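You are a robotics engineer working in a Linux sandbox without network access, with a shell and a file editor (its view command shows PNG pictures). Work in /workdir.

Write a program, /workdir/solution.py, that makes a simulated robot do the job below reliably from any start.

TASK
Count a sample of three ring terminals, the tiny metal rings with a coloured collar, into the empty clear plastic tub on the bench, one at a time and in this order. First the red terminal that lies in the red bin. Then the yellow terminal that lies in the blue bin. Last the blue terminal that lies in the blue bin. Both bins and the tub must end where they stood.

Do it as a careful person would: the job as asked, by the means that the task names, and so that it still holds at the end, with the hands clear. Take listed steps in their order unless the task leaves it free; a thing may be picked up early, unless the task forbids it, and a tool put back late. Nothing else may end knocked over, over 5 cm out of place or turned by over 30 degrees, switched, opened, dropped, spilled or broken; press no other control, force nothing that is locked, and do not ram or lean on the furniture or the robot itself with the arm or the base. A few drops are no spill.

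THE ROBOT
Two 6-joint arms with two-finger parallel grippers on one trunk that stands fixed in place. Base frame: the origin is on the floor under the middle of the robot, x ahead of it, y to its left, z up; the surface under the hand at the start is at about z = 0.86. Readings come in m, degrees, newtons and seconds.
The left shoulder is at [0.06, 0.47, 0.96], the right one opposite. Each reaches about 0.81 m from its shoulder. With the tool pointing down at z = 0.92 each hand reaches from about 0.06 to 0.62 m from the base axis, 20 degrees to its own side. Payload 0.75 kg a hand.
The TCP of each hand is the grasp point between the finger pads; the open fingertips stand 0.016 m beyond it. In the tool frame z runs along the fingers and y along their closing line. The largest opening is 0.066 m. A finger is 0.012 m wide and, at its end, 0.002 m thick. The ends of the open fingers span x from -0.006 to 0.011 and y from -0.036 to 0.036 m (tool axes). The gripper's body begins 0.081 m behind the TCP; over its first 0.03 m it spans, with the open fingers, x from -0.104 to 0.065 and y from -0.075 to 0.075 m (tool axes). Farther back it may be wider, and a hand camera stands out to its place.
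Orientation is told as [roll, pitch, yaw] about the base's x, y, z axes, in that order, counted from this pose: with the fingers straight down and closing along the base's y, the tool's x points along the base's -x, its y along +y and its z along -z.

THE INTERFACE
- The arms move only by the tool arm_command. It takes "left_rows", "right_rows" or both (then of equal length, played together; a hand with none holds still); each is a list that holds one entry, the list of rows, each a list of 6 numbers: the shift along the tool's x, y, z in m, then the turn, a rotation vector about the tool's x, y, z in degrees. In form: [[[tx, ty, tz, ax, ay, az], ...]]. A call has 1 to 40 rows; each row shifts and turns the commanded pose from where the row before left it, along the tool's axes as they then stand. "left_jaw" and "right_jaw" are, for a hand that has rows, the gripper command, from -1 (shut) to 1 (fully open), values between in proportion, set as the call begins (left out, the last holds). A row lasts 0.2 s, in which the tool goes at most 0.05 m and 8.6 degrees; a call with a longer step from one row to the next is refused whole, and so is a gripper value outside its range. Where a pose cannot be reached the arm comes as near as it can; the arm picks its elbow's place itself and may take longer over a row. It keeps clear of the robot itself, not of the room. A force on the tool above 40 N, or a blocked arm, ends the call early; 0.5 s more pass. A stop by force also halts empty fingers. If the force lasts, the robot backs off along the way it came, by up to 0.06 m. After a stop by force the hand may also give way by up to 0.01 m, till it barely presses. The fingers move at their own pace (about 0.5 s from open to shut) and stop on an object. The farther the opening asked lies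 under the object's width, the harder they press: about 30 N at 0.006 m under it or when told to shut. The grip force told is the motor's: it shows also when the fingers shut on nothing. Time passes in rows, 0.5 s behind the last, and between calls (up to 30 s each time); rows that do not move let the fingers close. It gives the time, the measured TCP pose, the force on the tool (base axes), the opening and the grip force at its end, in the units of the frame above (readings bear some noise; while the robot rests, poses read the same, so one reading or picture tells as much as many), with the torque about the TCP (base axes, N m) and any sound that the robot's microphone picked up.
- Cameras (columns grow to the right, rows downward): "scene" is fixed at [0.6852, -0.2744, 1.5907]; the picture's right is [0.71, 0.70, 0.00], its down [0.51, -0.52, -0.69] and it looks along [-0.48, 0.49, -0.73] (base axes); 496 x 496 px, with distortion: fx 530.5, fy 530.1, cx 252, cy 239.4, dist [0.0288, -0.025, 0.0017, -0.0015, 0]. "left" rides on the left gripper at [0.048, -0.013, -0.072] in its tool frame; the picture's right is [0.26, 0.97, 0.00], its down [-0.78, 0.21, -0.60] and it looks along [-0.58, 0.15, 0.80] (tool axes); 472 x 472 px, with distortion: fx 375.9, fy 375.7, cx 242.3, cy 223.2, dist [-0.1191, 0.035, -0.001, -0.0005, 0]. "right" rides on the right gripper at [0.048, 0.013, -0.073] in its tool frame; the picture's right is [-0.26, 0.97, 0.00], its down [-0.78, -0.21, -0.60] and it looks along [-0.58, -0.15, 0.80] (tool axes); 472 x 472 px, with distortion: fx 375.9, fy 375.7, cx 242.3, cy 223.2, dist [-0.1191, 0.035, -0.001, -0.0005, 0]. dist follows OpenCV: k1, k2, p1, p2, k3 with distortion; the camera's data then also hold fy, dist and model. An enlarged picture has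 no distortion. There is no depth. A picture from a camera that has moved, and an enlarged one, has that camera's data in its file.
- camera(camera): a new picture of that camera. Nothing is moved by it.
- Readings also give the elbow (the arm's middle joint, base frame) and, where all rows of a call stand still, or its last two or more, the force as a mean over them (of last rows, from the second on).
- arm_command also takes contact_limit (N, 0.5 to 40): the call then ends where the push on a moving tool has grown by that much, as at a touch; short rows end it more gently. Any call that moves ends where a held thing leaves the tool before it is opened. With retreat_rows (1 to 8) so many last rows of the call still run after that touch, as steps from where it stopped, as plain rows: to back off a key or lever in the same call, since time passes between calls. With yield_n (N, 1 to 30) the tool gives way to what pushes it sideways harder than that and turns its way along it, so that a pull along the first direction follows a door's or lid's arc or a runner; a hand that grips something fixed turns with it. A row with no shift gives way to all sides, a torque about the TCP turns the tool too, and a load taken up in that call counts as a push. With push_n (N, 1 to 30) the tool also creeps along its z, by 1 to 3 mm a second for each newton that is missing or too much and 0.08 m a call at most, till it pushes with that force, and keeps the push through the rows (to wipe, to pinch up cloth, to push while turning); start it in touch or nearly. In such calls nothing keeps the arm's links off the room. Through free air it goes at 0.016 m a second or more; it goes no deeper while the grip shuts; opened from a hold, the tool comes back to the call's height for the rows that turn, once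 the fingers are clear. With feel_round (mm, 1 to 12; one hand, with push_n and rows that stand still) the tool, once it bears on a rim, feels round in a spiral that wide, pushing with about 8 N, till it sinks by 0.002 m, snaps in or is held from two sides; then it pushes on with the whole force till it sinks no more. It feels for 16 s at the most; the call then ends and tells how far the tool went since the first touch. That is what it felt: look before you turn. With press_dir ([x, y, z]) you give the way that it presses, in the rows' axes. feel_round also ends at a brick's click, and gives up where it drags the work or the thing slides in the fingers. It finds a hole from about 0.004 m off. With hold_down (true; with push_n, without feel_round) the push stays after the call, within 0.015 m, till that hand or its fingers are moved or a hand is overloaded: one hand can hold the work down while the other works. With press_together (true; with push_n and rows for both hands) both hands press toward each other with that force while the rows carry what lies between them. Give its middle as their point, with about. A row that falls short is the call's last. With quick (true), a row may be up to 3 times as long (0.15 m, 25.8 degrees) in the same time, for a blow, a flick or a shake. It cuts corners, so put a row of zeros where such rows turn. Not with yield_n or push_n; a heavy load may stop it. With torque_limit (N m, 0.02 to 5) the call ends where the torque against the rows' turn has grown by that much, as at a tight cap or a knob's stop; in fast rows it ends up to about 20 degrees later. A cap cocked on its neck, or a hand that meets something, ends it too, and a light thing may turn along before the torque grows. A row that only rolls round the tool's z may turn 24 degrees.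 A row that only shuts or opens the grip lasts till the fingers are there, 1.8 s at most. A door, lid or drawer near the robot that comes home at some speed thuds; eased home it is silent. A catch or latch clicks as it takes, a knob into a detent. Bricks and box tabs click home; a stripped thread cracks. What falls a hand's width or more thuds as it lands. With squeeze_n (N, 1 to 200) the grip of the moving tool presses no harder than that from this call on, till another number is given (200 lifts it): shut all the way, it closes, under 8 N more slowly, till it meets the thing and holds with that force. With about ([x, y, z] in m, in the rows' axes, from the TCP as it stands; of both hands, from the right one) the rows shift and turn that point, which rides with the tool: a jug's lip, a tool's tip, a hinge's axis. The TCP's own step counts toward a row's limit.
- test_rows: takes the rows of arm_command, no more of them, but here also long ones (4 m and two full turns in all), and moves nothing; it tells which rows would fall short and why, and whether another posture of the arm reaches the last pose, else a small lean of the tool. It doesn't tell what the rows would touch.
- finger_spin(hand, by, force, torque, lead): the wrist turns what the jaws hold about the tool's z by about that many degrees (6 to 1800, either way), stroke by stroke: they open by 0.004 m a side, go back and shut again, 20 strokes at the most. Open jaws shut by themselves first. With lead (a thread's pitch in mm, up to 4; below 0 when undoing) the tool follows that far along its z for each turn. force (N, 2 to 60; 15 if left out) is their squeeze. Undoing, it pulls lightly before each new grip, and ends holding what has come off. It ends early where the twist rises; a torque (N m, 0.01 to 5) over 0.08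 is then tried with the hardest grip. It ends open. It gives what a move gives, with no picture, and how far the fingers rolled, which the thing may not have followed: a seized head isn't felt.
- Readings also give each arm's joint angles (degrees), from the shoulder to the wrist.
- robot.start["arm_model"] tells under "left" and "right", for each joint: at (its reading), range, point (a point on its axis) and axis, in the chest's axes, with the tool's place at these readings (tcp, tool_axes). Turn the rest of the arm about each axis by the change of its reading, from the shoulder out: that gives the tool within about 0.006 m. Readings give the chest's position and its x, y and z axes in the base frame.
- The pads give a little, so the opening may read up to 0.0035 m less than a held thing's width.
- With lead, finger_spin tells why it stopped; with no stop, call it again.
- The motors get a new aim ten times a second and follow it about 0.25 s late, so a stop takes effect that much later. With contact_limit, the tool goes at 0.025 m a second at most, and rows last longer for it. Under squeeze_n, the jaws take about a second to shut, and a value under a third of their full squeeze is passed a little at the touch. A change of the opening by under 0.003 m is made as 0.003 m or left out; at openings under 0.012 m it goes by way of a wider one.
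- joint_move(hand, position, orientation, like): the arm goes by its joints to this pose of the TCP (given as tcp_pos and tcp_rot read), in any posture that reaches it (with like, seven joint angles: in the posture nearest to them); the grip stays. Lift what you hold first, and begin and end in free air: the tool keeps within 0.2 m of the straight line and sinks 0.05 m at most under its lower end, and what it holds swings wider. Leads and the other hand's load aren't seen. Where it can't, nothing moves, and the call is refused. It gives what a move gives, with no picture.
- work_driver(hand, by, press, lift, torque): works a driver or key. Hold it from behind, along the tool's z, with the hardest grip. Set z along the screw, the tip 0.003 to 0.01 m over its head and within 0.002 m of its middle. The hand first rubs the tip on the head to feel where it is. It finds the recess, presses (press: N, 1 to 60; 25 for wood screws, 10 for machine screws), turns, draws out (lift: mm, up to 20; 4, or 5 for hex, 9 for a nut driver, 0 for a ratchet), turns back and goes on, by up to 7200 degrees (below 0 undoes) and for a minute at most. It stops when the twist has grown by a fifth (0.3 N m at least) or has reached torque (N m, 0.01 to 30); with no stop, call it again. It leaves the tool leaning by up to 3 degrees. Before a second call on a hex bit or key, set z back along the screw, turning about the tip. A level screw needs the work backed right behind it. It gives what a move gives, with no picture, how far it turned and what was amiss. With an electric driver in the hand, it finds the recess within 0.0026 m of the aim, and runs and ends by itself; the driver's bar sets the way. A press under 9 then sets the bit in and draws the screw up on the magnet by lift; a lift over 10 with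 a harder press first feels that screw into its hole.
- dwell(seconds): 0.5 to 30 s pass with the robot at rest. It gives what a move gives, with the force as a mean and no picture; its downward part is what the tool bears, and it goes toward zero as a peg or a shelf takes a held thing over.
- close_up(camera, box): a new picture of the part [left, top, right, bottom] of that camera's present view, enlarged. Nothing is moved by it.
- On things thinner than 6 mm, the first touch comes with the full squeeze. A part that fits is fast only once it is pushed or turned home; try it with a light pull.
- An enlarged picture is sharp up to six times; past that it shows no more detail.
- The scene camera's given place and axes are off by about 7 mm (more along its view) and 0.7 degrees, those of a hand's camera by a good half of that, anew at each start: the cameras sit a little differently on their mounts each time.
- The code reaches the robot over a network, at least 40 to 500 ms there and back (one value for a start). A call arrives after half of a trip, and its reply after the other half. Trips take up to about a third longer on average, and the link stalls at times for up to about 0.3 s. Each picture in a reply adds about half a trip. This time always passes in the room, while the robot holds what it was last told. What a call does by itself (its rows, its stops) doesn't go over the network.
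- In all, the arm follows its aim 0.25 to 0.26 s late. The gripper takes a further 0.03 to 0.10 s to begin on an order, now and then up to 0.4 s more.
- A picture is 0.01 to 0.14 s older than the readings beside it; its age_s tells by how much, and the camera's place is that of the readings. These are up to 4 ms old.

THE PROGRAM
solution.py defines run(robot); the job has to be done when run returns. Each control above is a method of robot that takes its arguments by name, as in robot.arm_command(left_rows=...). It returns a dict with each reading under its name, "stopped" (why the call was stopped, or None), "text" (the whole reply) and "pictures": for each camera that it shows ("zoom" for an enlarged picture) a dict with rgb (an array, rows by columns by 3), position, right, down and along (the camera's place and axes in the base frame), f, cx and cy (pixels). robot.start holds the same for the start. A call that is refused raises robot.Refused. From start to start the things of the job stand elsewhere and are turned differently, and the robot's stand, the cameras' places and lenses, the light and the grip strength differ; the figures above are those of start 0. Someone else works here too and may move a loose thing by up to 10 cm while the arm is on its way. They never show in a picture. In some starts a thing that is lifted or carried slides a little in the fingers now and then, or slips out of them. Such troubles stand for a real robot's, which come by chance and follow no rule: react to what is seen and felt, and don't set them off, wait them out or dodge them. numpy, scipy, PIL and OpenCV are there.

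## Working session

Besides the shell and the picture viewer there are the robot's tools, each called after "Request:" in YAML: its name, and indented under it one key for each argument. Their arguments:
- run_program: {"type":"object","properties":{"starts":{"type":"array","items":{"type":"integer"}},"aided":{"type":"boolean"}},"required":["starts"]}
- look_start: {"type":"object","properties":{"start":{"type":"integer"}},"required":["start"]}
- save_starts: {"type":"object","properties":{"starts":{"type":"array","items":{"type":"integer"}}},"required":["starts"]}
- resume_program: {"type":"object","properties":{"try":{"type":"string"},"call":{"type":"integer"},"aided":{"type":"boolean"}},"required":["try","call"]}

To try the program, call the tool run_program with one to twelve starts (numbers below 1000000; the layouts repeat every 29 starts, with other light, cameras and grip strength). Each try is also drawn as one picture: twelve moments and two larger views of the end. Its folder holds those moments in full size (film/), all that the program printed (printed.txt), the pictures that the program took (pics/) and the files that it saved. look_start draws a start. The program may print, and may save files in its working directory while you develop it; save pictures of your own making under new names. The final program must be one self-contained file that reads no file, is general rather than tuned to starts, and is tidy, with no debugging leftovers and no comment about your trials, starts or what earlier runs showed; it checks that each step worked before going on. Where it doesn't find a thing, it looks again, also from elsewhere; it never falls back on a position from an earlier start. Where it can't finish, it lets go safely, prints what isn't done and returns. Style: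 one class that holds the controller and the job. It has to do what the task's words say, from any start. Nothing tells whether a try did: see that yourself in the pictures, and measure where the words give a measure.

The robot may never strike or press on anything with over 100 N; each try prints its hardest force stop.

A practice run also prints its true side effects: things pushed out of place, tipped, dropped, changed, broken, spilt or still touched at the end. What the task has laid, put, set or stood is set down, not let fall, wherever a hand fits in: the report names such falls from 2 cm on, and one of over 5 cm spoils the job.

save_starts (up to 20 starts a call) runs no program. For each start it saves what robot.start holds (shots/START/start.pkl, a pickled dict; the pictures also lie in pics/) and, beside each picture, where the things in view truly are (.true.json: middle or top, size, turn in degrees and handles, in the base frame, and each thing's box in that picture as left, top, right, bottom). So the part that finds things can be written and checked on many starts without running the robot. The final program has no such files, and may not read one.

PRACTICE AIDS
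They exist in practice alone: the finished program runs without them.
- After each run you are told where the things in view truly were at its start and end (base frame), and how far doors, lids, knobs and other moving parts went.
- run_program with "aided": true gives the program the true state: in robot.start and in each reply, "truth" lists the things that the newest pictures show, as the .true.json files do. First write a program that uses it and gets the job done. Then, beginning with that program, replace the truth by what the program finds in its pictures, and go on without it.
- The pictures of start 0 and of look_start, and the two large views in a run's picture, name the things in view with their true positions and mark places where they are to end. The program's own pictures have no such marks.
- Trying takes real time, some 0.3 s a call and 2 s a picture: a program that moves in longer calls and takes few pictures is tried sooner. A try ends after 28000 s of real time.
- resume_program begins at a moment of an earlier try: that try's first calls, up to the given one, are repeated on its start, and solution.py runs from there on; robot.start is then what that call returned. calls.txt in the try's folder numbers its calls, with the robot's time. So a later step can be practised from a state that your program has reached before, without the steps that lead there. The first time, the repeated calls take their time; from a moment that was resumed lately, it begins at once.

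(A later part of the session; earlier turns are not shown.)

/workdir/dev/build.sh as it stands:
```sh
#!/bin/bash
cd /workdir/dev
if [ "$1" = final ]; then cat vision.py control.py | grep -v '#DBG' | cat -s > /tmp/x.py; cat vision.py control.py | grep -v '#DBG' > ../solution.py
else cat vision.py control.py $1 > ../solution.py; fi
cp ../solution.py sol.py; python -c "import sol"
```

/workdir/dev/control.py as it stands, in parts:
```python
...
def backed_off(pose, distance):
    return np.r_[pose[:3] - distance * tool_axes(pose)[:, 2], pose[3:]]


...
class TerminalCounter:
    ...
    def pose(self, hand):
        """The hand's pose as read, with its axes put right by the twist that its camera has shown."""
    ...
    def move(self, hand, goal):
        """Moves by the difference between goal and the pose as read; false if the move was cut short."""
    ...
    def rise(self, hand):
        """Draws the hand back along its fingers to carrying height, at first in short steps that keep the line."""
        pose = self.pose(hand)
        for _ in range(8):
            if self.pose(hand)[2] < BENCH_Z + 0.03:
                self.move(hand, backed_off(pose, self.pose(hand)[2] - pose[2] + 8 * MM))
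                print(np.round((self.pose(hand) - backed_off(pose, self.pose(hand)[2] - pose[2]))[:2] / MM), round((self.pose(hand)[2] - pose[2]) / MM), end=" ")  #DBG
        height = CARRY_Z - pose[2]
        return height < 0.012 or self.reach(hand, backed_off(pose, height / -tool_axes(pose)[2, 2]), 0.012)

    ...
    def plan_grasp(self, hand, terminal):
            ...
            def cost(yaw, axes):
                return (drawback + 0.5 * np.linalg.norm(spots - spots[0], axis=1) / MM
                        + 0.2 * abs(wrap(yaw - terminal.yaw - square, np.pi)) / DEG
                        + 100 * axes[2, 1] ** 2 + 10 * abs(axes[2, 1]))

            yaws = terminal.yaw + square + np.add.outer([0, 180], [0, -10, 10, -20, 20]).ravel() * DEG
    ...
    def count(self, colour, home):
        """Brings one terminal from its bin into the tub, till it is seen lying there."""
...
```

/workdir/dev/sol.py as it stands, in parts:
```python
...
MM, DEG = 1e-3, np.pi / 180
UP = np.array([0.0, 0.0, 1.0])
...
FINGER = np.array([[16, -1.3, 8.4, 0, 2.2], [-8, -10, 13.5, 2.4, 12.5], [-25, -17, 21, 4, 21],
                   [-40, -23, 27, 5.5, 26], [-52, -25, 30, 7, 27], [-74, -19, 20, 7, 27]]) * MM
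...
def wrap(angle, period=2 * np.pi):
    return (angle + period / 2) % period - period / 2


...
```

Request:
run_program:
  starts: [1]

```text
start 1: the program ran to its end; ended at 291 s after 208 calls; force stops 0; side effects: none; picture: runs/013_start1/film.png
truly, at the start (base frame, m): ring terminal middle [0.321, 0.27, 0.867], turned -90.0 degrees; weighing tub middle [0.287, -0.013, 0.89], turned 13.0 degrees; ring terminal middle [0.32, -0.19, 0.867], turned -90.0 degrees; ring terminal middle [0.32, -0.15, 0.867], turned -90.0 degrees; blue COUNT bin middle [0.32, -0.17, 0.905], turned -90.0 degrees; red REJECTS bin middle [0.32, 0.27, 0.905], turned -90.0 degrees; sleeved busbar middle [0.485, -0.185, 0.869], turned -92.0 degrees; sleeved busbar middle [0.537, -0.185, 0.869], turned -92.0 degrees; sponge middle [0.51, -0.36, 0.876]; press lever middle [0.568, 0.344, 1.14], turned to -0.0 degrees (shut 0.0, open 70.0); test splice middle [0.477, 0.35, 0.868], turned -89.0 degrees; sleeved busbar middle [0.589, -0.185, 0.869], turned -87.0 degrees; press ram middle [0.565, 0.38, 1.015], slid to -0.0 (shut 0.0, open 0.038); oven temperature dial middle [0.675, -0.035, 0.96], turned to 0.0 degrees (shut 0.0, open 240.0)
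truly, at the end (base frame, m): ring terminal middle [0.261, 0.238, 0.867], turned -52.0 degrees; weighing tub middle [0.287, -0.013, 0.89], turned 13.0 degrees; ring terminal middle [0.32, -0.19, 0.867], turned -90.0 degrees; ring terminal middle [0.32, -0.15, 0.867], turned -90.0 degrees; test splice middle [0.477, 0.5, 0.868], turned -94.0 degrees; red REJECTS bin middle [0.331, 0.275, 0.905], turned -90.0 degrees; digital scale tare button middle [0.514, -0.605, 0.879], slid to -0.0 (shut 0.0, open 0.002); test splice middle [0.477, 0.35, 0.868], turned -89.0 degrees; sponge middle [0.51, -0.36, 0.876]; rubber stamp middle [0.52, -0.72, 0.899], turned -85.0 degrees; blue COUNT bin middle [0.32, -0.17, 0.905], turned -90.0 degrees; digital scale middle [0.6, -0.55, 0.869], turned -90.0 degrees
truly, parts that move: press lever turns from 0 (shut) to 70 (open) degrees: -0 at the start, -0 to -0 on the way, -0 at the end; press ram slides from 0 (shut) to 38 (open) mm: -0 at the start, -0 to -0 on the way, -0 at the end; oven temperature dial turns from 0 (shut) to 240 (open) degrees: 0 at the start, 0 to 0 on the way, 0 at the end; oven tray slides from 0 (shut) to 165 (open) mm: 0 at the start, 0 to 0 on the way, 0 at the end; counter reset button slides from 0 (shut) to 3 (open) mm: -0 at the start, -0 to -0 on the way, -0 at the end; digital scale tare button slides from 0 (shut) to 2 (open) mm: -0 at the start, -0 to -0 on the way, -0 at the end
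h 26.4 shift [0.2 1.5 3.5] 0.4 q 74 43
152 lost sight at 14.0
[-2.  2.] 0 [0. 4.] 2 160 locate red bin l [318.3 267.4 862.4] moved [-0.9  0.7  0.2] drift -0.2 twist [ 2.5 -0.7 -2.5] q 75 51
160 scan red [246. 229. 866.] 36 q73
160 grasp [-68.8 -38.8  11.6] -70.0 [326.4 -19.1  19.1] gap 4.0 open 28.0
170   h 100.7 shift [ 8.2 -2.1  0. ] 0.5 q 76 48
172   h 53.0 shift [ 0.8 -0.8  0. ] 0.6 q 75 48
173   h 25.6 shift [0.4 1.5 3.3] 0.1 q 76 42
174   h 12.4 shift [ 0.2 -0.5 -0.4] 0.1 q 68 34
(7.3 0.0 7)(6.8 1.5 11)(6.7 3.4 14)178   at [ 0.4 -0.1  0.7] [ 0.1 -0.4  0.1]181   grip 0.0
[-0.  4.] 0 [1. 7.] 2 [1. 2.] 6 [1. 0.] 12 [0. 0.] 18 192 locate red bin l [321.8 271.  862.6] moved [3.5 3.5 0.1] drift -0.1 twist [ 2.4 -0.9 -2.3] q 76 53
192 scan red [248. 230. 867.] 38 q73
192 grasp [-71.1 -41.   11.7] -70.0 [327.7 -19.1  19.1] gap 2.1 open 28.0
202   h 100.7 shift [ 7.1 -2.   0. ] -0.5 q 73 48
203   h 54.1 shift [ 0.6 -0.4  0. ] 0.4 q 75 48
205   h 24.9 shift [0.2 1.  2.8] 0.3 q 76 43
206 lost sight at 14.0
[-2.  4.] 0 [-0.  3.] 3 213 locate red bin l [320.9 271.3 862.4] moved [-0.9  0.3 -0.2] drift -0.2 twist [ 2.5 -0.6 -2.1] q 77 51
213 scan red [247. 231. 866.] 38 q72
213 grasp [-72.1 -39.6  11.7] -70.0 [328.1 -19.1  19.1] gap 1.8 open 28.0
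225   h 99.6 shift [ 7.6 -2.5  0. ] -0.7 q 73 48
226   h 53.8 shift [ 0.7 -0.3  0. ] 0.3 q 75 48
228   h 26.1 shift [0.6 1.2 2.7] 0.5 q 75 42
229 lost sight at 14.0
[-3.  3.] 0 [1. 2.] 5 237 locate red bin l [320.8 271.2 862. ] moved [-0.1 -0.1 -0.4] drift 0.0 twist [ 2.4 -0.7 -2.1] q 75 52
237 scan red [246. 230. 866.] 37 q77
237 grasp [-71.6 -41.5  11.6] -70.0 [326.9 -19.1  19.1] gap 1.7 open 28.0
247   h 99.3 shift [ 8.  -2.5  0. ] 0.7 q 70 48
249   h 54.5 shift [ 1.1 -0.   0. ] 0.1 q 75 48
250   h 25.6 shift [0.6 1.6 3.5] 0.4 q 76 42
252   h 13.3 shift [-0.2 -0.2  0.2] 0.0 q 68 33
(7.5 0.0 6)(6.5 1.0 9)(6.1 2.6 14)256   at [ 1.6 -0.6  0.1] [ 0.1 -0.2  0.3]258   grip 0.0
[-0.  4.] 1 [1. 7.] 2 [1. 4.] 5 [1. 1.] 10 [-0. -0.] 17 269 locate red bin l [324.7 273.3 862. ] moved [3.9 2.1 0.1] drift 0.4 twist [ 2.3 -0.9 -2.5] q 76 54
269 scan red [247. 232. 866.] 38 q73
269 grasp [-74.6 -41.5  11.7] -70.0 [328.  -19.1  19.1] gap 0.8 open 28.0
280   h 100.2 shift [ 7.7 -1.9  0. ] 0.6 q 70 48
281   h 53.1 shift [ 0.7 -0.2  0. ] 0.2 q 73 48
283   h 25.1 shift [0.7 1.5 3.3] 0.2 q 74 42
284 lost sight at 14.0
Not done: the red terminal did not stay in the fingers. Terminals not in the tub: red, yellow, blue.
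[-2.  3.] 0 [-0.  3.] 3
```

```bash
cd /workdir; head -42 runs/013_start1/printed.txt | cut -c1-220
```

```text
7 scene red bin [308.7 287.7 860. ] -0.4 58
7 scene blue bin [ 309.3 -161.9  860. ] -0.3 48
7 scene tub [274.3  -1.9 860. ] 13.5 38
11 mount left [ 0.6 -3.9  4.8] 60.7
11 locate red bin l [314.6 268.1 860.7] moved [  5.9 -19.6   0.7] drift 2.6 twist [ 2.1 -1.  -2.6] q 76 52
11 scan red [306. 267. 865.] 3 q70
11 grasp [-9. -1.  4.] -90.0 [272.5   0.    0. ] gap 10.6 open 28.0
22   h 114.8 shift [3.2 1.3 0. ] -2.6 q 74 48
24   h 60.0 shift [1.1 0.4 0. ] 0.2 q 73 48
25 lost sight at 28.0
33 locate red bin l [310.5 270.4 862.6] moved [-4.1  2.2  1.9] drift -0.7 twist [ 2.8 -0.4 -1.9] q 77 51
33 scan red [254. 227. 867.] 36 q73
33 grasp [-55.8 -43.3   9.1] -110.0 [286.2 -12.7  12.7] gap 4.3 open 28.0
44   h 108.9 shift [ 6.9 -2.8  0. ] 0.3 q 76 48
46   h 57.3 shift [ 0.8 -0.4  0. ] 0.3 q 78 48
47   h 26.0 shift [1.2 0.7 1.8] 0.8 q 75 48
48   h 12.0 shift [ 0.3 -0.2 -0.3] -0.1 q 71 46
(8.2 0.0 6)(7.3 1.1 8)(6.9 2.7 13)52   at [-0.4 -1.1  0.9] [-0.  -0.1  0.1]55   grip 0.9
[-1.  3.] 0 [-0.  6.] 1 [1. 2.] 7 [ 1. -0.] 13 [-1. -1.] 21 67 locate red bin l [315.3 268.9 862. ] moved [ 4.9 -1.5 -0.6] drift 0.7 twist [ 2.3 -1.1 -2.6] q 77 53
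67 scan red [253. 228. 866.] 35 q74
67 grasp [-60.6 -40.9  10.1] -110.0 [284.9 -10.5  18.2] gap 4.9 open 28.0
78   h 107.6 shift [ 6.1 -2.1  0. ] 0.7 q 76 48
80   h 56.5 shift [ 0.8 -0.1  0. ] -0.1 q 75 48
82   h 25.4 shift [0.7 1.1 2.2] 0.7 q 77 48
83   h 12.9 shift [-0.5  0.3 -1.6] -4.2 q 64 48
(8.4 0.0 10)(8.2 1.8 13)(8.5 4.1 21)88   at [ 0.9 -0.4  2.5] [ 0.5 -0.6 -0.3]90   grip 0.0
[-0.  3.] 1 [1. 5.] 3 [2. 2.] 6 [0. 1.] 12 [-0.  0.] 18 102 locate red bin l [315.3 268.4 862.6] moved [ 0.  -0.5  0.6] drift -0.3 twist [ 2.7 -0.8 -2.3] q 77 51
102 scan red [248. 229. 867.] 35 q74
102 grasp [-64.2 -41.   10.9] -110.0 [285.4 -12.   20.8] gap 4.5 open 28.0
113   h 104.8 shift [ 6.6 -2.8  0. ] 1.3 q 69 48
115   h 55.3 shift [ 1.  -0.8  0. ] 0.4 q 73 48
117   h 24.6 shift [1.3 0.9 2.2] 0.4 q 76 48
118   h 11.9 shift [-0.1 -0.2 -0.1] 0.3 q 76 48
(9.2 0.2 6)(7.5 0.5 7)(7.2 2.2 8)(6.7 3.7 14)123   at [ 0.1 -0.6  0.7] [-0.  -0.1 -0.1]126   grip 0.0
[-1.  3.] 1 [1. 5.] 3 [1. 3.] 5 [ 1. -0.] 12 [-1. -2.] 20 138 locate red bin l [319.3 266.8 862.2] moved [ 3.9 -1.7 -0.4] drift 0.3 twist [ 2.3 -0.9 -2.6] q 76 52
138 scan red [247. 228. 866.] 36 q73
138 grasp [-69.5 -39.   11.6] -70.0 [326.3 -19.1  19.1] gap 3.9 open 28.0
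148   h 101.2 shift [ 8.  -1.9  0. ] 0.8 q 72 48
150   h 51.7 shift [ 0.9 -0.2  0. ] 0.0 q 75 48
151   h 26.4 shift [0.2 1.5 3.5] 0.4 q 74 43
152 lost sight at 14.0
[-2.  2.] 0 [0. 4.] 2 160 locate red bin l [318.3 267.4 862.4] moved [-0.9  0.7  0.2] drift -0.2 twist [ 2.5 -0.7 -2.5] q 75 51
```

```bash
cd /workdir/dev; python dv.py 013_start1:24,33,47,48,118,152,174,252
```

```text
(no output)
```

View /workdir/m.png

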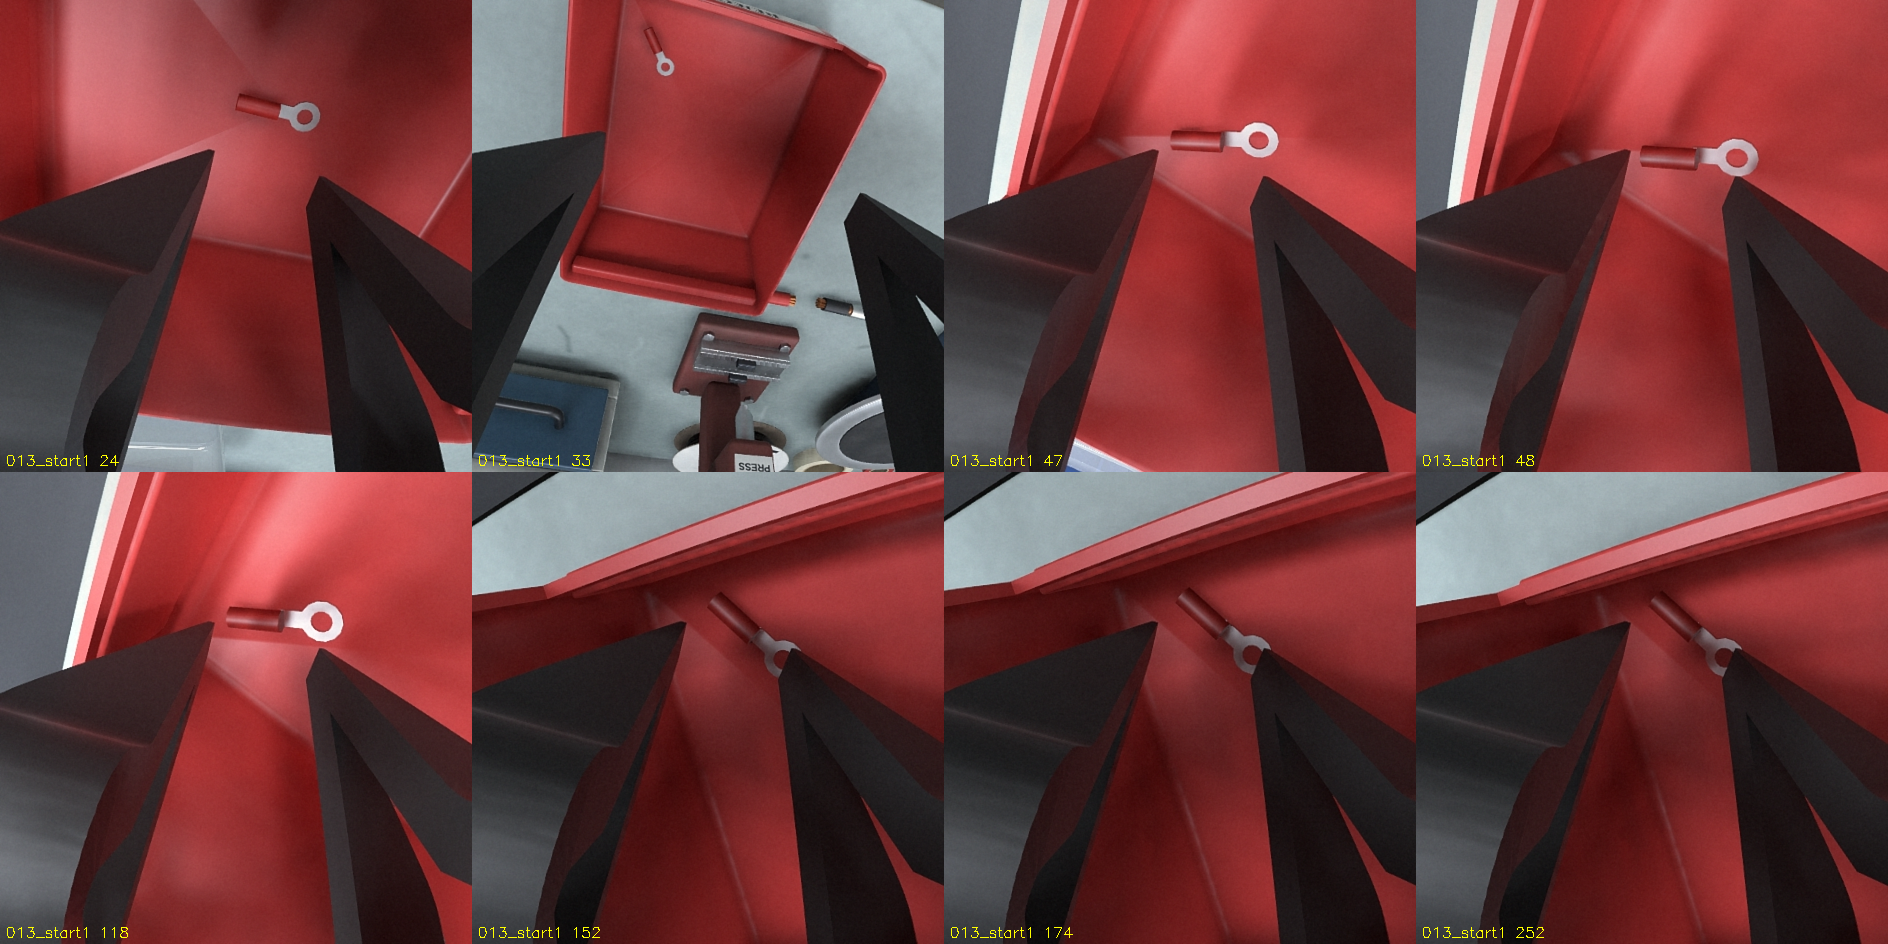

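```bash
cd /workdir/dev; python - <<'E'
s=open('control.py').read()
def rep(a,b,n=1):
    global s
    assert s.count(a)==n,(a,s.count(a))
    s=s.replace(a,b)
rep("self.move(hand, backed_off(pose, self.pose(hand)[2] - pose[2] + 8 * MM))",
    "self.move(hand, backed_off(pose, self.pose(hand)[2] - pose[2]) + np.r_[8 * MM * UP, 0, 0, 0])")
rep('''                return (drawback + 0.5 * np.linalg.norm(spots - spots[0], axis=1) / MM
                        + 0.2 * abs(wrap(yaw - terminal.yaw - square, np.pi)) / DEG
                        + 100 * axes[2, 1] ** 2 + 10 * abs(axes[2, 1]))
''','''                raised = abs(axes[2, 1]) * (opening / 2 + FINGER[0, 4]) / MM
                return (drawback + 0.5 * np.linalg.norm(spots - spots[0], axis=1) / MM + raised + 1.5 * raised ** 2
                        + 0.2 * abs(wrap(yaw - terminal.yaw - square, np.pi)) / DEG)
''')
open('control.py','w').write(s)
E
cat > p9.py <<'E'


GRIPS = [(a, b, c, d + 3 * (a == 0)) for a, b, c, d in GRIPS]
E
./build.sh p9.py
```

```text
(no output)
```

Request:
run_program:
  starts: [1]

```text
start 1: the program ran to its end; ended at 514 s after 368 calls; force stops 0; side effects: none; picture: runs/014_start1/film.png
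truly, at the start (base frame, m): ring terminal middle [0.321, 0.27, 0.867], turned -90.0 degrees; weighing tub middle [0.287, -0.013, 0.89], turned 13.0 degrees; ring terminal middle [0.32, -0.19, 0.867], turned -90.0 degrees; ring terminal middle [0.32, -0.15, 0.867], turned -90.0 degrees; blue COUNT bin middle [0.32, -0.17, 0.905], turned -90.0 degrees; red REJECTS bin middle [0.32, 0.27, 0.905], turned -90.0 degrees; sleeved busbar middle [0.485, -0.185, 0.869], turned -92.0 degrees; sleeved busbar middle [0.537, -0.185, 0.869], turned -92.0 degrees; sponge middle [0.51, -0.36, 0.876]; press lever middle [0.568, 0.344, 1.14], turned to -0.0 degrees (shut 0.0, open 70.0); test splice middle [0.477, 0.35, 0.868], turned -89.0 degrees; sleeved busbar middle [0.589, -0.185, 0.869], turned -87.0 degrees; press ram middle [0.565, 0.38, 1.015], slid to -0.0 (shut 0.0, open 0.038); oven temperature dial middle [0.675, -0.035, 0.96], turned to 0.0 degrees (shut 0.0, open 240.0)
truly, at the end (base frame, m): ring terminal middle [0.285, -0.015, 0.867], turned -73.0 degrees; weighing tub middle [0.285, -0.015, 0.89], turned 13.0 degrees; ring terminal middle [0.249, -0.025, 0.867], turned 12.0 degrees; ring terminal middle [0.326, -0.005, 0.867], turned -77.0 degrees; test splice middle [0.477, 0.5, 0.868], turned -94.0 degrees; red REJECTS bin middle [0.32, 0.27, 0.905], turned -90.0 degrees; digital scale tare button middle [0.514, -0.605, 0.879], slid to -0.0 (shut 0.0, open 0.002); test splice middle [0.477, 0.35, 0.868], turned -89.0 degrees; sponge middle [0.51, -0.36, 0.876]; rubber stamp middle [0.52, -0.72, 0.899], turned -85.0 degrees; blue COUNT bin middle [0.31, -0.168, 0.905], turned -91.0 degrees; digital scale middle [0.6, -0.55, 0.869], turned -90.0 degrees
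truly, parts that move: press lever turns from 0 (shut) to 70 (open) degrees: -0 at the start, -0 to -0 on the way, -0 at the end; press ram slides from 0 (shut) to 38 (open) mm: -0 at the start, -0 to -0 on the way, -0 at the end; oven temperature dial turns from 0 (shut) to 240 (open) degrees: 0 at the start, 0 to 0 on the way, 0 at the end; oven tray slides from 0 (shut) to 165 (open) mm: 0 at the start, 0 to 0 on the way, 0 at the end; counter reset button slides from 0 (shut) to 3 (open) mm: -0 at the start, -0 to -0 on the way, -0 at the end; oven switch turns from -25 (shut) to 25 (open) degrees: -25 at the start, -25 to -25 on the way, -25 at the end; digital scale tare button slides from 0 (shut) to 2 (open) mm: -0 at the start, -0 to -0 on the way, -0 at the end; printer switch turns from -25 (shut) to 25 (open) degrees: -25 at the start, -25 to -25 on the way, -25 at the end

386   h 27.9 shift [ 1.7 -0.1 -3. ] 1.0 q 37 48
387   h 13.7 shift [-0.7  0.1  1.6] -0.9 q 35 48
(8.4 0.0 6)(7.4 1.0 11)(7.3 2.9 12)392   at [-1.3 -2.6  1.4] [ 0.3 -0.3  0.3]394   grip 6.1
[-2. -2.] 1 [-1. -0.] 5 [-1.  0.] 12 [-1. -0.] 20 [-1.  1.] 29 405 locate tub r [286.1 -10.8 857.5] moved [-1.  -0.4 -1.7] drift -0.6 twist [ 1.3 -0.4  0. ] q 59 63
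405 release [-42.1  -0.    8.9] [103.5  -2.3   8.7] gap 9.9
408 locate tub r [287.1 -11.9 857.8] moved [ 1.1 -1.1  0.2] drift 0.4 twist [ 1.2 -0.7 -0.3] q 60 33
(12.1 1.5 0)(9.8 1.2 -0)(9.4 2.8 0)(8.0 3.4 -0)(7.8 5.1 1)(7.6 6.9 2)(7.0 8.4 1)(5.7 9.1 3)(4.9 10.3 2)(4.4 11.8 2)(3.8 13.2 4)(2.0 13.4 3)(0.1 13.5 4)421   at [0.3 2.6 0.1] [ 0.   1.5 -1. ]
[-1. -3.] 0 [-1. -2.] 4 [-1. -1.] 8 [-2. -0.] 15 [-2. -0.] 23 [-1.  0.] 30 433 locate tub r [286.9 -10.4 858.7] moved [-0.2  1.6  0.9] drift 0.2 twist [ 0.9 -0.7 -0.6] q 44 81
433 scan red [278. -11. 863.] 17 q71 blue [186. -83. 860.] -54 q34
440 locate tub r [287.4 -10.8 858.8] moved [ 0.5 -0.5  0.1] drift -0.3 twist [ 0.1 -1.8 -0.2] q 57 88
440 scan red [280. -14. 863.] 18 q51 yellow [250. -14. 863.] -75 q40
443 locate blue bin r [ 306.  -167.6  860.3] moved [1.4 0.2 0.1] drift 0.1 twist [-1.  -0.4 -0.4] q 74 56
443 scan blue [ 299. -148.  864.] -1 q56
443 grasp [-7.  19.4  4. ] 90.0 [89.3  0.   0. ] gap 14.3 open 28.0
454   h 115.1 shift [ 2.9 -0.4  0. ] -0.2 q 69 48
455   h 60.1 shift [0.8 0.3 0. ] -0.2 q 61 48
457   h 26.7 shift [0.1 0.1 0.1] 0.0 q 58 48
458   h 14.3 shift [ 0.4  0.3 -0.8] -0.3 q 55 40
(8.9 0.0 6)(8.0 1.1 10)(7.9 3.0 14)463   at [ 0.4 -0.7  2.1] [ 0.4 -0.1 -0. ]465   grip 15.6
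[-2. -2.] 0 [-3. -2.] 3 [-0.  0.] 11 [0. 0.] 19 [-0.  0.] 26 473 locate tub r [285.9 -10.4 857.9] moved [-1.5  0.4 -0.9] drift -0.3 twist [ 1.6 -0.3 -0.1] q 58 59
473 release [28.1 -3.1  6.7] [103.5  -1.5  -2.6] gap 10.6
476 locate tub r [286.3 -12.3 857.3] moved [ 0.4 -1.8 -0.5] drift 0.0 twist [ 0.9 -0.2 -0.1] q 52 37
(14.4 1.9 0)(14.2 3.7 1)(12.2 3.7 2)(12.0 5.6 2)(9.9 5.5 2)(6.9 4.5 2)(5.7 5.3 -0)(5.6 7.2 1)(3.7 7.2 3)(3.3 8.8 3)(2.9 10.4 5)(1.8 11.3 5)(1.8 13.1 4)(1.8 14.9 6)(1.5 16.4 7)(1.1 17.5 8)(0.6 18.1 7)(0.2 18.2 8)494   at [2.9 3.2 0.2] [-0.1  1.9 -0.8]
[-0. -0.] 0 [-3. -4.] 0 [-0. -2.] 5 [ 0. -0.] 8 [1. 1.] 15 [2. 1.] 25 [ 0. -1.] 33 508 locate tub r [285.4 -11.7 858.8] moved [-0.9  0.6  1.4] drift 0.5 twist [ 1.  -0.8 -0.7] q 46 80
508 scan blue [318.  -2. 863.] 12 q73 red [276. -12. 863.] 17 q72
The red, the yellow and the blue terminal are in the tub.
```

```bash
cd /workdir; grep -v '  h ' runs/014_start1/printed.txt | sed -E 's/\([-0-9. ]+\)//g; s/\[[-0-9. ]+\] -?[0-9]+ //g' | cut -c1-150 | head -75
```

```text
7 scene red bin [308.7 287.7 860. ] -0.4 58
7 scene blue bin [ 309.3 -161.8  860. ] -0.3 48
7 scene tub [274.3  -1.9 860. ] 13.5 38
11 mount left [ 0.9 -3.6  5.2] 60.7
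11 locate red bin l [314.2 268.3 860.4] moved [  5.5 -19.4   0.4] drift 2.6 twist [ 2.1 -1.  -2.6] q 76 52
11 scan red q70
11 grasp [-9.  -0.9  4. ] -90.0 [272.2   0.    0. ] gap 10.5 open 28.0
32   at [ 0.7 -0.1  1.5] [ 0.1 -0.2 -0.5]34   grip 15.6
43 locate tub l [285.9 -10.3 861.3] moved [11.6 -8.4  1.3] drift -0.8 twist [ 2.  -2.5 -1.7] q 63 67
43 release [-14.   3.   6.] [-76.5   0.    0. ] gap 10.5
46 locate tub l [284.9 -10.4 861.2] moved [-1.  -0.1 -0.2] drift 0.7 twist [ 2.1 -2.  -2.5] q 52 42
49 STOP stopped in row 1 (left hand): the held thing left the tool; the commanded pose is now the measured one 
60 mount right [0.1 0.1 0.1] 60.8
60 locate tub r [286.8 -10.6 857.4] moved [ 1.9 -0.2 -3.8] drift 0.3 twist [ 0.2 -1.4 -0.3] q 60 88
60 scan red q53
64 locate blue bin r [ 317.9 -169.3  860. ] moved [ 8.6 -7.5 -0. ] drift 0.3 twist [-0.5 -0.7 -0.5] q 71 64
64 scan yellow q63 blue q52
64 grasp [ -8.8 -20.1   4.5] 90.0 [89.8 -6.   0. ] gap 16.1 open 28.0
83   at [-0.7 -1.1  3. ] [ 0.2 -0.2  0.3]85   grip 15.6
92 STOP stopped in row 4 (right hand): the held thing left the tool; the commanded pose is now the measured one 
98 locate blue bin r [ 315.2 -170.6  860.1] moved [-2.7 -1.3  0.2] drift 0.6 twist [-0.9 -0.  -1.2] q 73 51
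98 scan blue q54 yellow q32
98 grasp [-13.3 -17.3   4. ] 90.0 [-85.3   0.    0. ] gap 19.1 open 28.0
114 lost sight at 14.0
125 locate blue bin r [ 316.2 -170.2  860. ] moved [ 1.1  0.3 -0.2] drift -0.2 twist [-0.8 -0.3 -0.9] q 72 53
125 scan blue q54 yellow q34
125 grasp [-13.4 -17.    4. ] 90.0 [-84.1   0.    0. ] gap 18.9 open 28.0
145   at [0.2 0.3 5.4] [-0.4  0.2 -0.3]151   grip 19.2
172 locate tub r [286.9 -10.6 859.4] moved [ 0.1 -0.   2. ] drift -0.7 twist [ 0.3 -1.7 -0.2] q 54 79
172 scan red q56
175 locate tub r [287.5 -11.  858.7] moved [ 0.6 -0.4 -0.7] drift -0.0 twist [-0.  -1.8 -0.2] q 55 88
175 scan red q56
179 scan blue q57 red q51 yellow q38
179 grasp [-14.  -17.2   4. ] 90.0 [-81.5   0.    0. ] gap 18.5 open 28.0
199   at [-0.2  0.2  0.7] [-0.3 -0.1 -0. ]201   grip 16.0
210 STOP stopped in row 11 (right hand): the held thing left the tool; the commanded pose is now the measured one 
214 locate blue bin r [ 313.1 -172.3  859.6] moved [-3.2 -2.1 -0.4] drift 0.7 twist [-0.8 -0.4 -0.9] q 71 70
214 scan blue q57 yellow q55
214 grasp [-36.5  29.3   5.4] -90.0 [121.6  13.    7.5] gap 10.3 open 28.0
234   at [ 1.  -0.2  6.6] [-0.6  0.4 -0.4]240   grip 19.4
256 locate tub r [286.8 -10.6 859.4] moved [-0.7  0.4  0.7] drift -0.7 twist [ 0.2 -1.6 -0.2] q 53 78
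256 scan blue q60 red q58 yellow q42
256 grasp [-37.3  31.4   6. ] -90.0 [125.9  15.6   9. ] gap 9.9 open 28.0
278   at [-1.4 -0.9  2.1] [-0.2  0.1  0.5]284   grip 18.2
300 locate tub r [287.1 -10.6 859.3] moved [ 0.4  0.1 -0.2] drift 0.0 twist [ 0.2 -1.7 -0.3] q 52 80
300 scan red q58 blue q59 yellow q35
300 grasp [-47.6  31.5   5.6] -90.0 [118.6  15.6   9. ] gap 6.9 open 28.0
323   at [-1.3 -0.9  1.7] [-0.  -0.4  0.2]327   grip 13.5
342 locate tub r [287.1 -10.4 859.2] moved [-0.1  0.1 -0. ] drift -0.0 twist [ 0.2 -1.7 -0.2] q 53 77
342 scan red q57 blue q56 yellow q41
342 grasp [-53.7  30.4   6.4] -70.0 [138.4  17.   17. ] gap 8.8 open 28.0
360 lost sight at 14.0
373 locate blue bin r [ 304.7 -167.8  860.2] moved [-8.4  4.5  0.6] drift 0.3 twist [-0.9  0.1 -0.6] q 75 47
373 scan blue q57 yellow q40
373 grasp [-53.7  21.3   4.5] 160.0 [8.4 0.8 2.9] gap 9.9 open 18.0
392   at [-1.3 -2.6  1.4] [ 0.3 -0.3  0.3]394   grip 6.1
405 locate tub r [286.1 -10.8 857.5] moved [-1.  -0.4 -1.7] drift -0.6 twist [ 1.3 -0.4  0. ] q 59 63
405 release [-42.1  -0.    8.9] [103.5  -2.3   8.7] gap 9.9
408 locate tub r [287.1 -11.9 857.8] moved [ 1.1 -1.1  0.2] drift 0.4 twist [ 1.2 -0.7 -0.3] q 60 33
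421   at [0.3 2.6 0.1] [ 0.   1.5 -1. ]
433 locate tub r [286.9 -10.4 858.7] moved [-0.2  1.6  0.9] drift 0.2 twist [ 0.9 -0.7 -0.6] q 44 81
433 scan red q71 blue q34
440 locate tub r [287.4 -10.8 858.8] moved [ 0.5 -0.5  0.1] drift -0.3 twist [ 0.1 -1.8 -0.2] q 57 88
440 scan red q51 yellow q40
443 locate blue bin r [ 306.  -167.6  860.3] moved [1.4 0.2 0.1] drift 0.1 twist [-1.  -0.4 -0.4] q 74 56
443 scan blue q56
443 grasp [-7.  19.4  4. ] 90.0 [89.3  0.   0. ] gap 14.3 open 28.0
463   at [ 0.4 -0.7  2.1] [ 0.4 -0.1 -0. ]465   grip 15.6
473 locate tub r [285.9 -10.4 857.9] moved [-1.5  0.4 -0.9] drift -0.3 twist [ 1.6 -0.3 -0.1] q 58 59
473 release [28.1 -3.1  6.7] [103.5  -1.5  -2.6] gap 10.6
476 locate tub r [286.3 -12.3 857.3] moved [ 0.4 -1.8 -0.5] drift 0.0 twist [ 0.9 -0.2 -0.1] q 52 37
494   at [2.9 3.2 0.2] [-0.1  1.9 -0.8]
508 locate tub r [285.4 -11.7 858.8] moved [-0.9  0.6  1.4] drift 0.5 twist [ 1.  -0.8 -0.7] q 46 80
508 scan blue q73 red q72
The red, the yellow and the blue terminal are in the tub.
```

```bash
cd /workdir/dev; python dv.py 014_start1:46,98,138,179,227,387,433,440; grep -n -A12 '^125 grasp' ../runs/014_start1/printed.txt | cut -c1-200
```

```text
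38:125 grasp [-13.4 -17.    4. ] 90.0 [-84.1   0.    0. ] gap 18.9 open 28.0
39-136   h 112.3 shift [2.2 1.9 0. ] -6.7 q 36 48
40-138   h 60.9 shift [-0.3 -0.   0. ] -0.7 q 40 48
41-140   h 27.5 shift [0.3 0.4 0.4] -4.1 q 46 48
42-141   h 13.3 shift [-0.3 -0.5 -0.9] 1.8 q 49 35
43-(11.3 1.6 12)(11.2 3.5 18)145   at [0.2 0.3 5.4] [-0.4  0.2 -0.3]151   grip 19.2
44-[-2. -2.] 2 [-1. -3.] 4 [ 0. -1.] 11 [-1.  0.] 19 [-0.  1.] 28 172 locate tub r [286.9 -10.6 859.4] moved [ 0.1 -0.   2. ] drift -0.7 twist [ 0.3 -1.7 -0.2] q 54 79
45-172 scan red [279. -13. 863.] 18 q56
46-175 locate tub r [287.5 -11.  858.7] moved [ 0.6 -0.4 -0.7] drift -0.0 twist [-0.  -1.8 -0.2] q 55 88
47-175 scan red [280. -14. 863.] 18 q56
48-179 scan blue [ 313. -149.  864.] 1 q57 red [280. -13. 863.] 18 q51 yellow [ 302. -187.  864.] -171 q38
49-179 grasp [-14.  -17.2   4. ] 90.0 [-81.5   0.    0. ] gap 18.5 open 28.0
50-189   h 117.8 shift [-1.4 -0.1  0. ] 8.2 q 31 48
```

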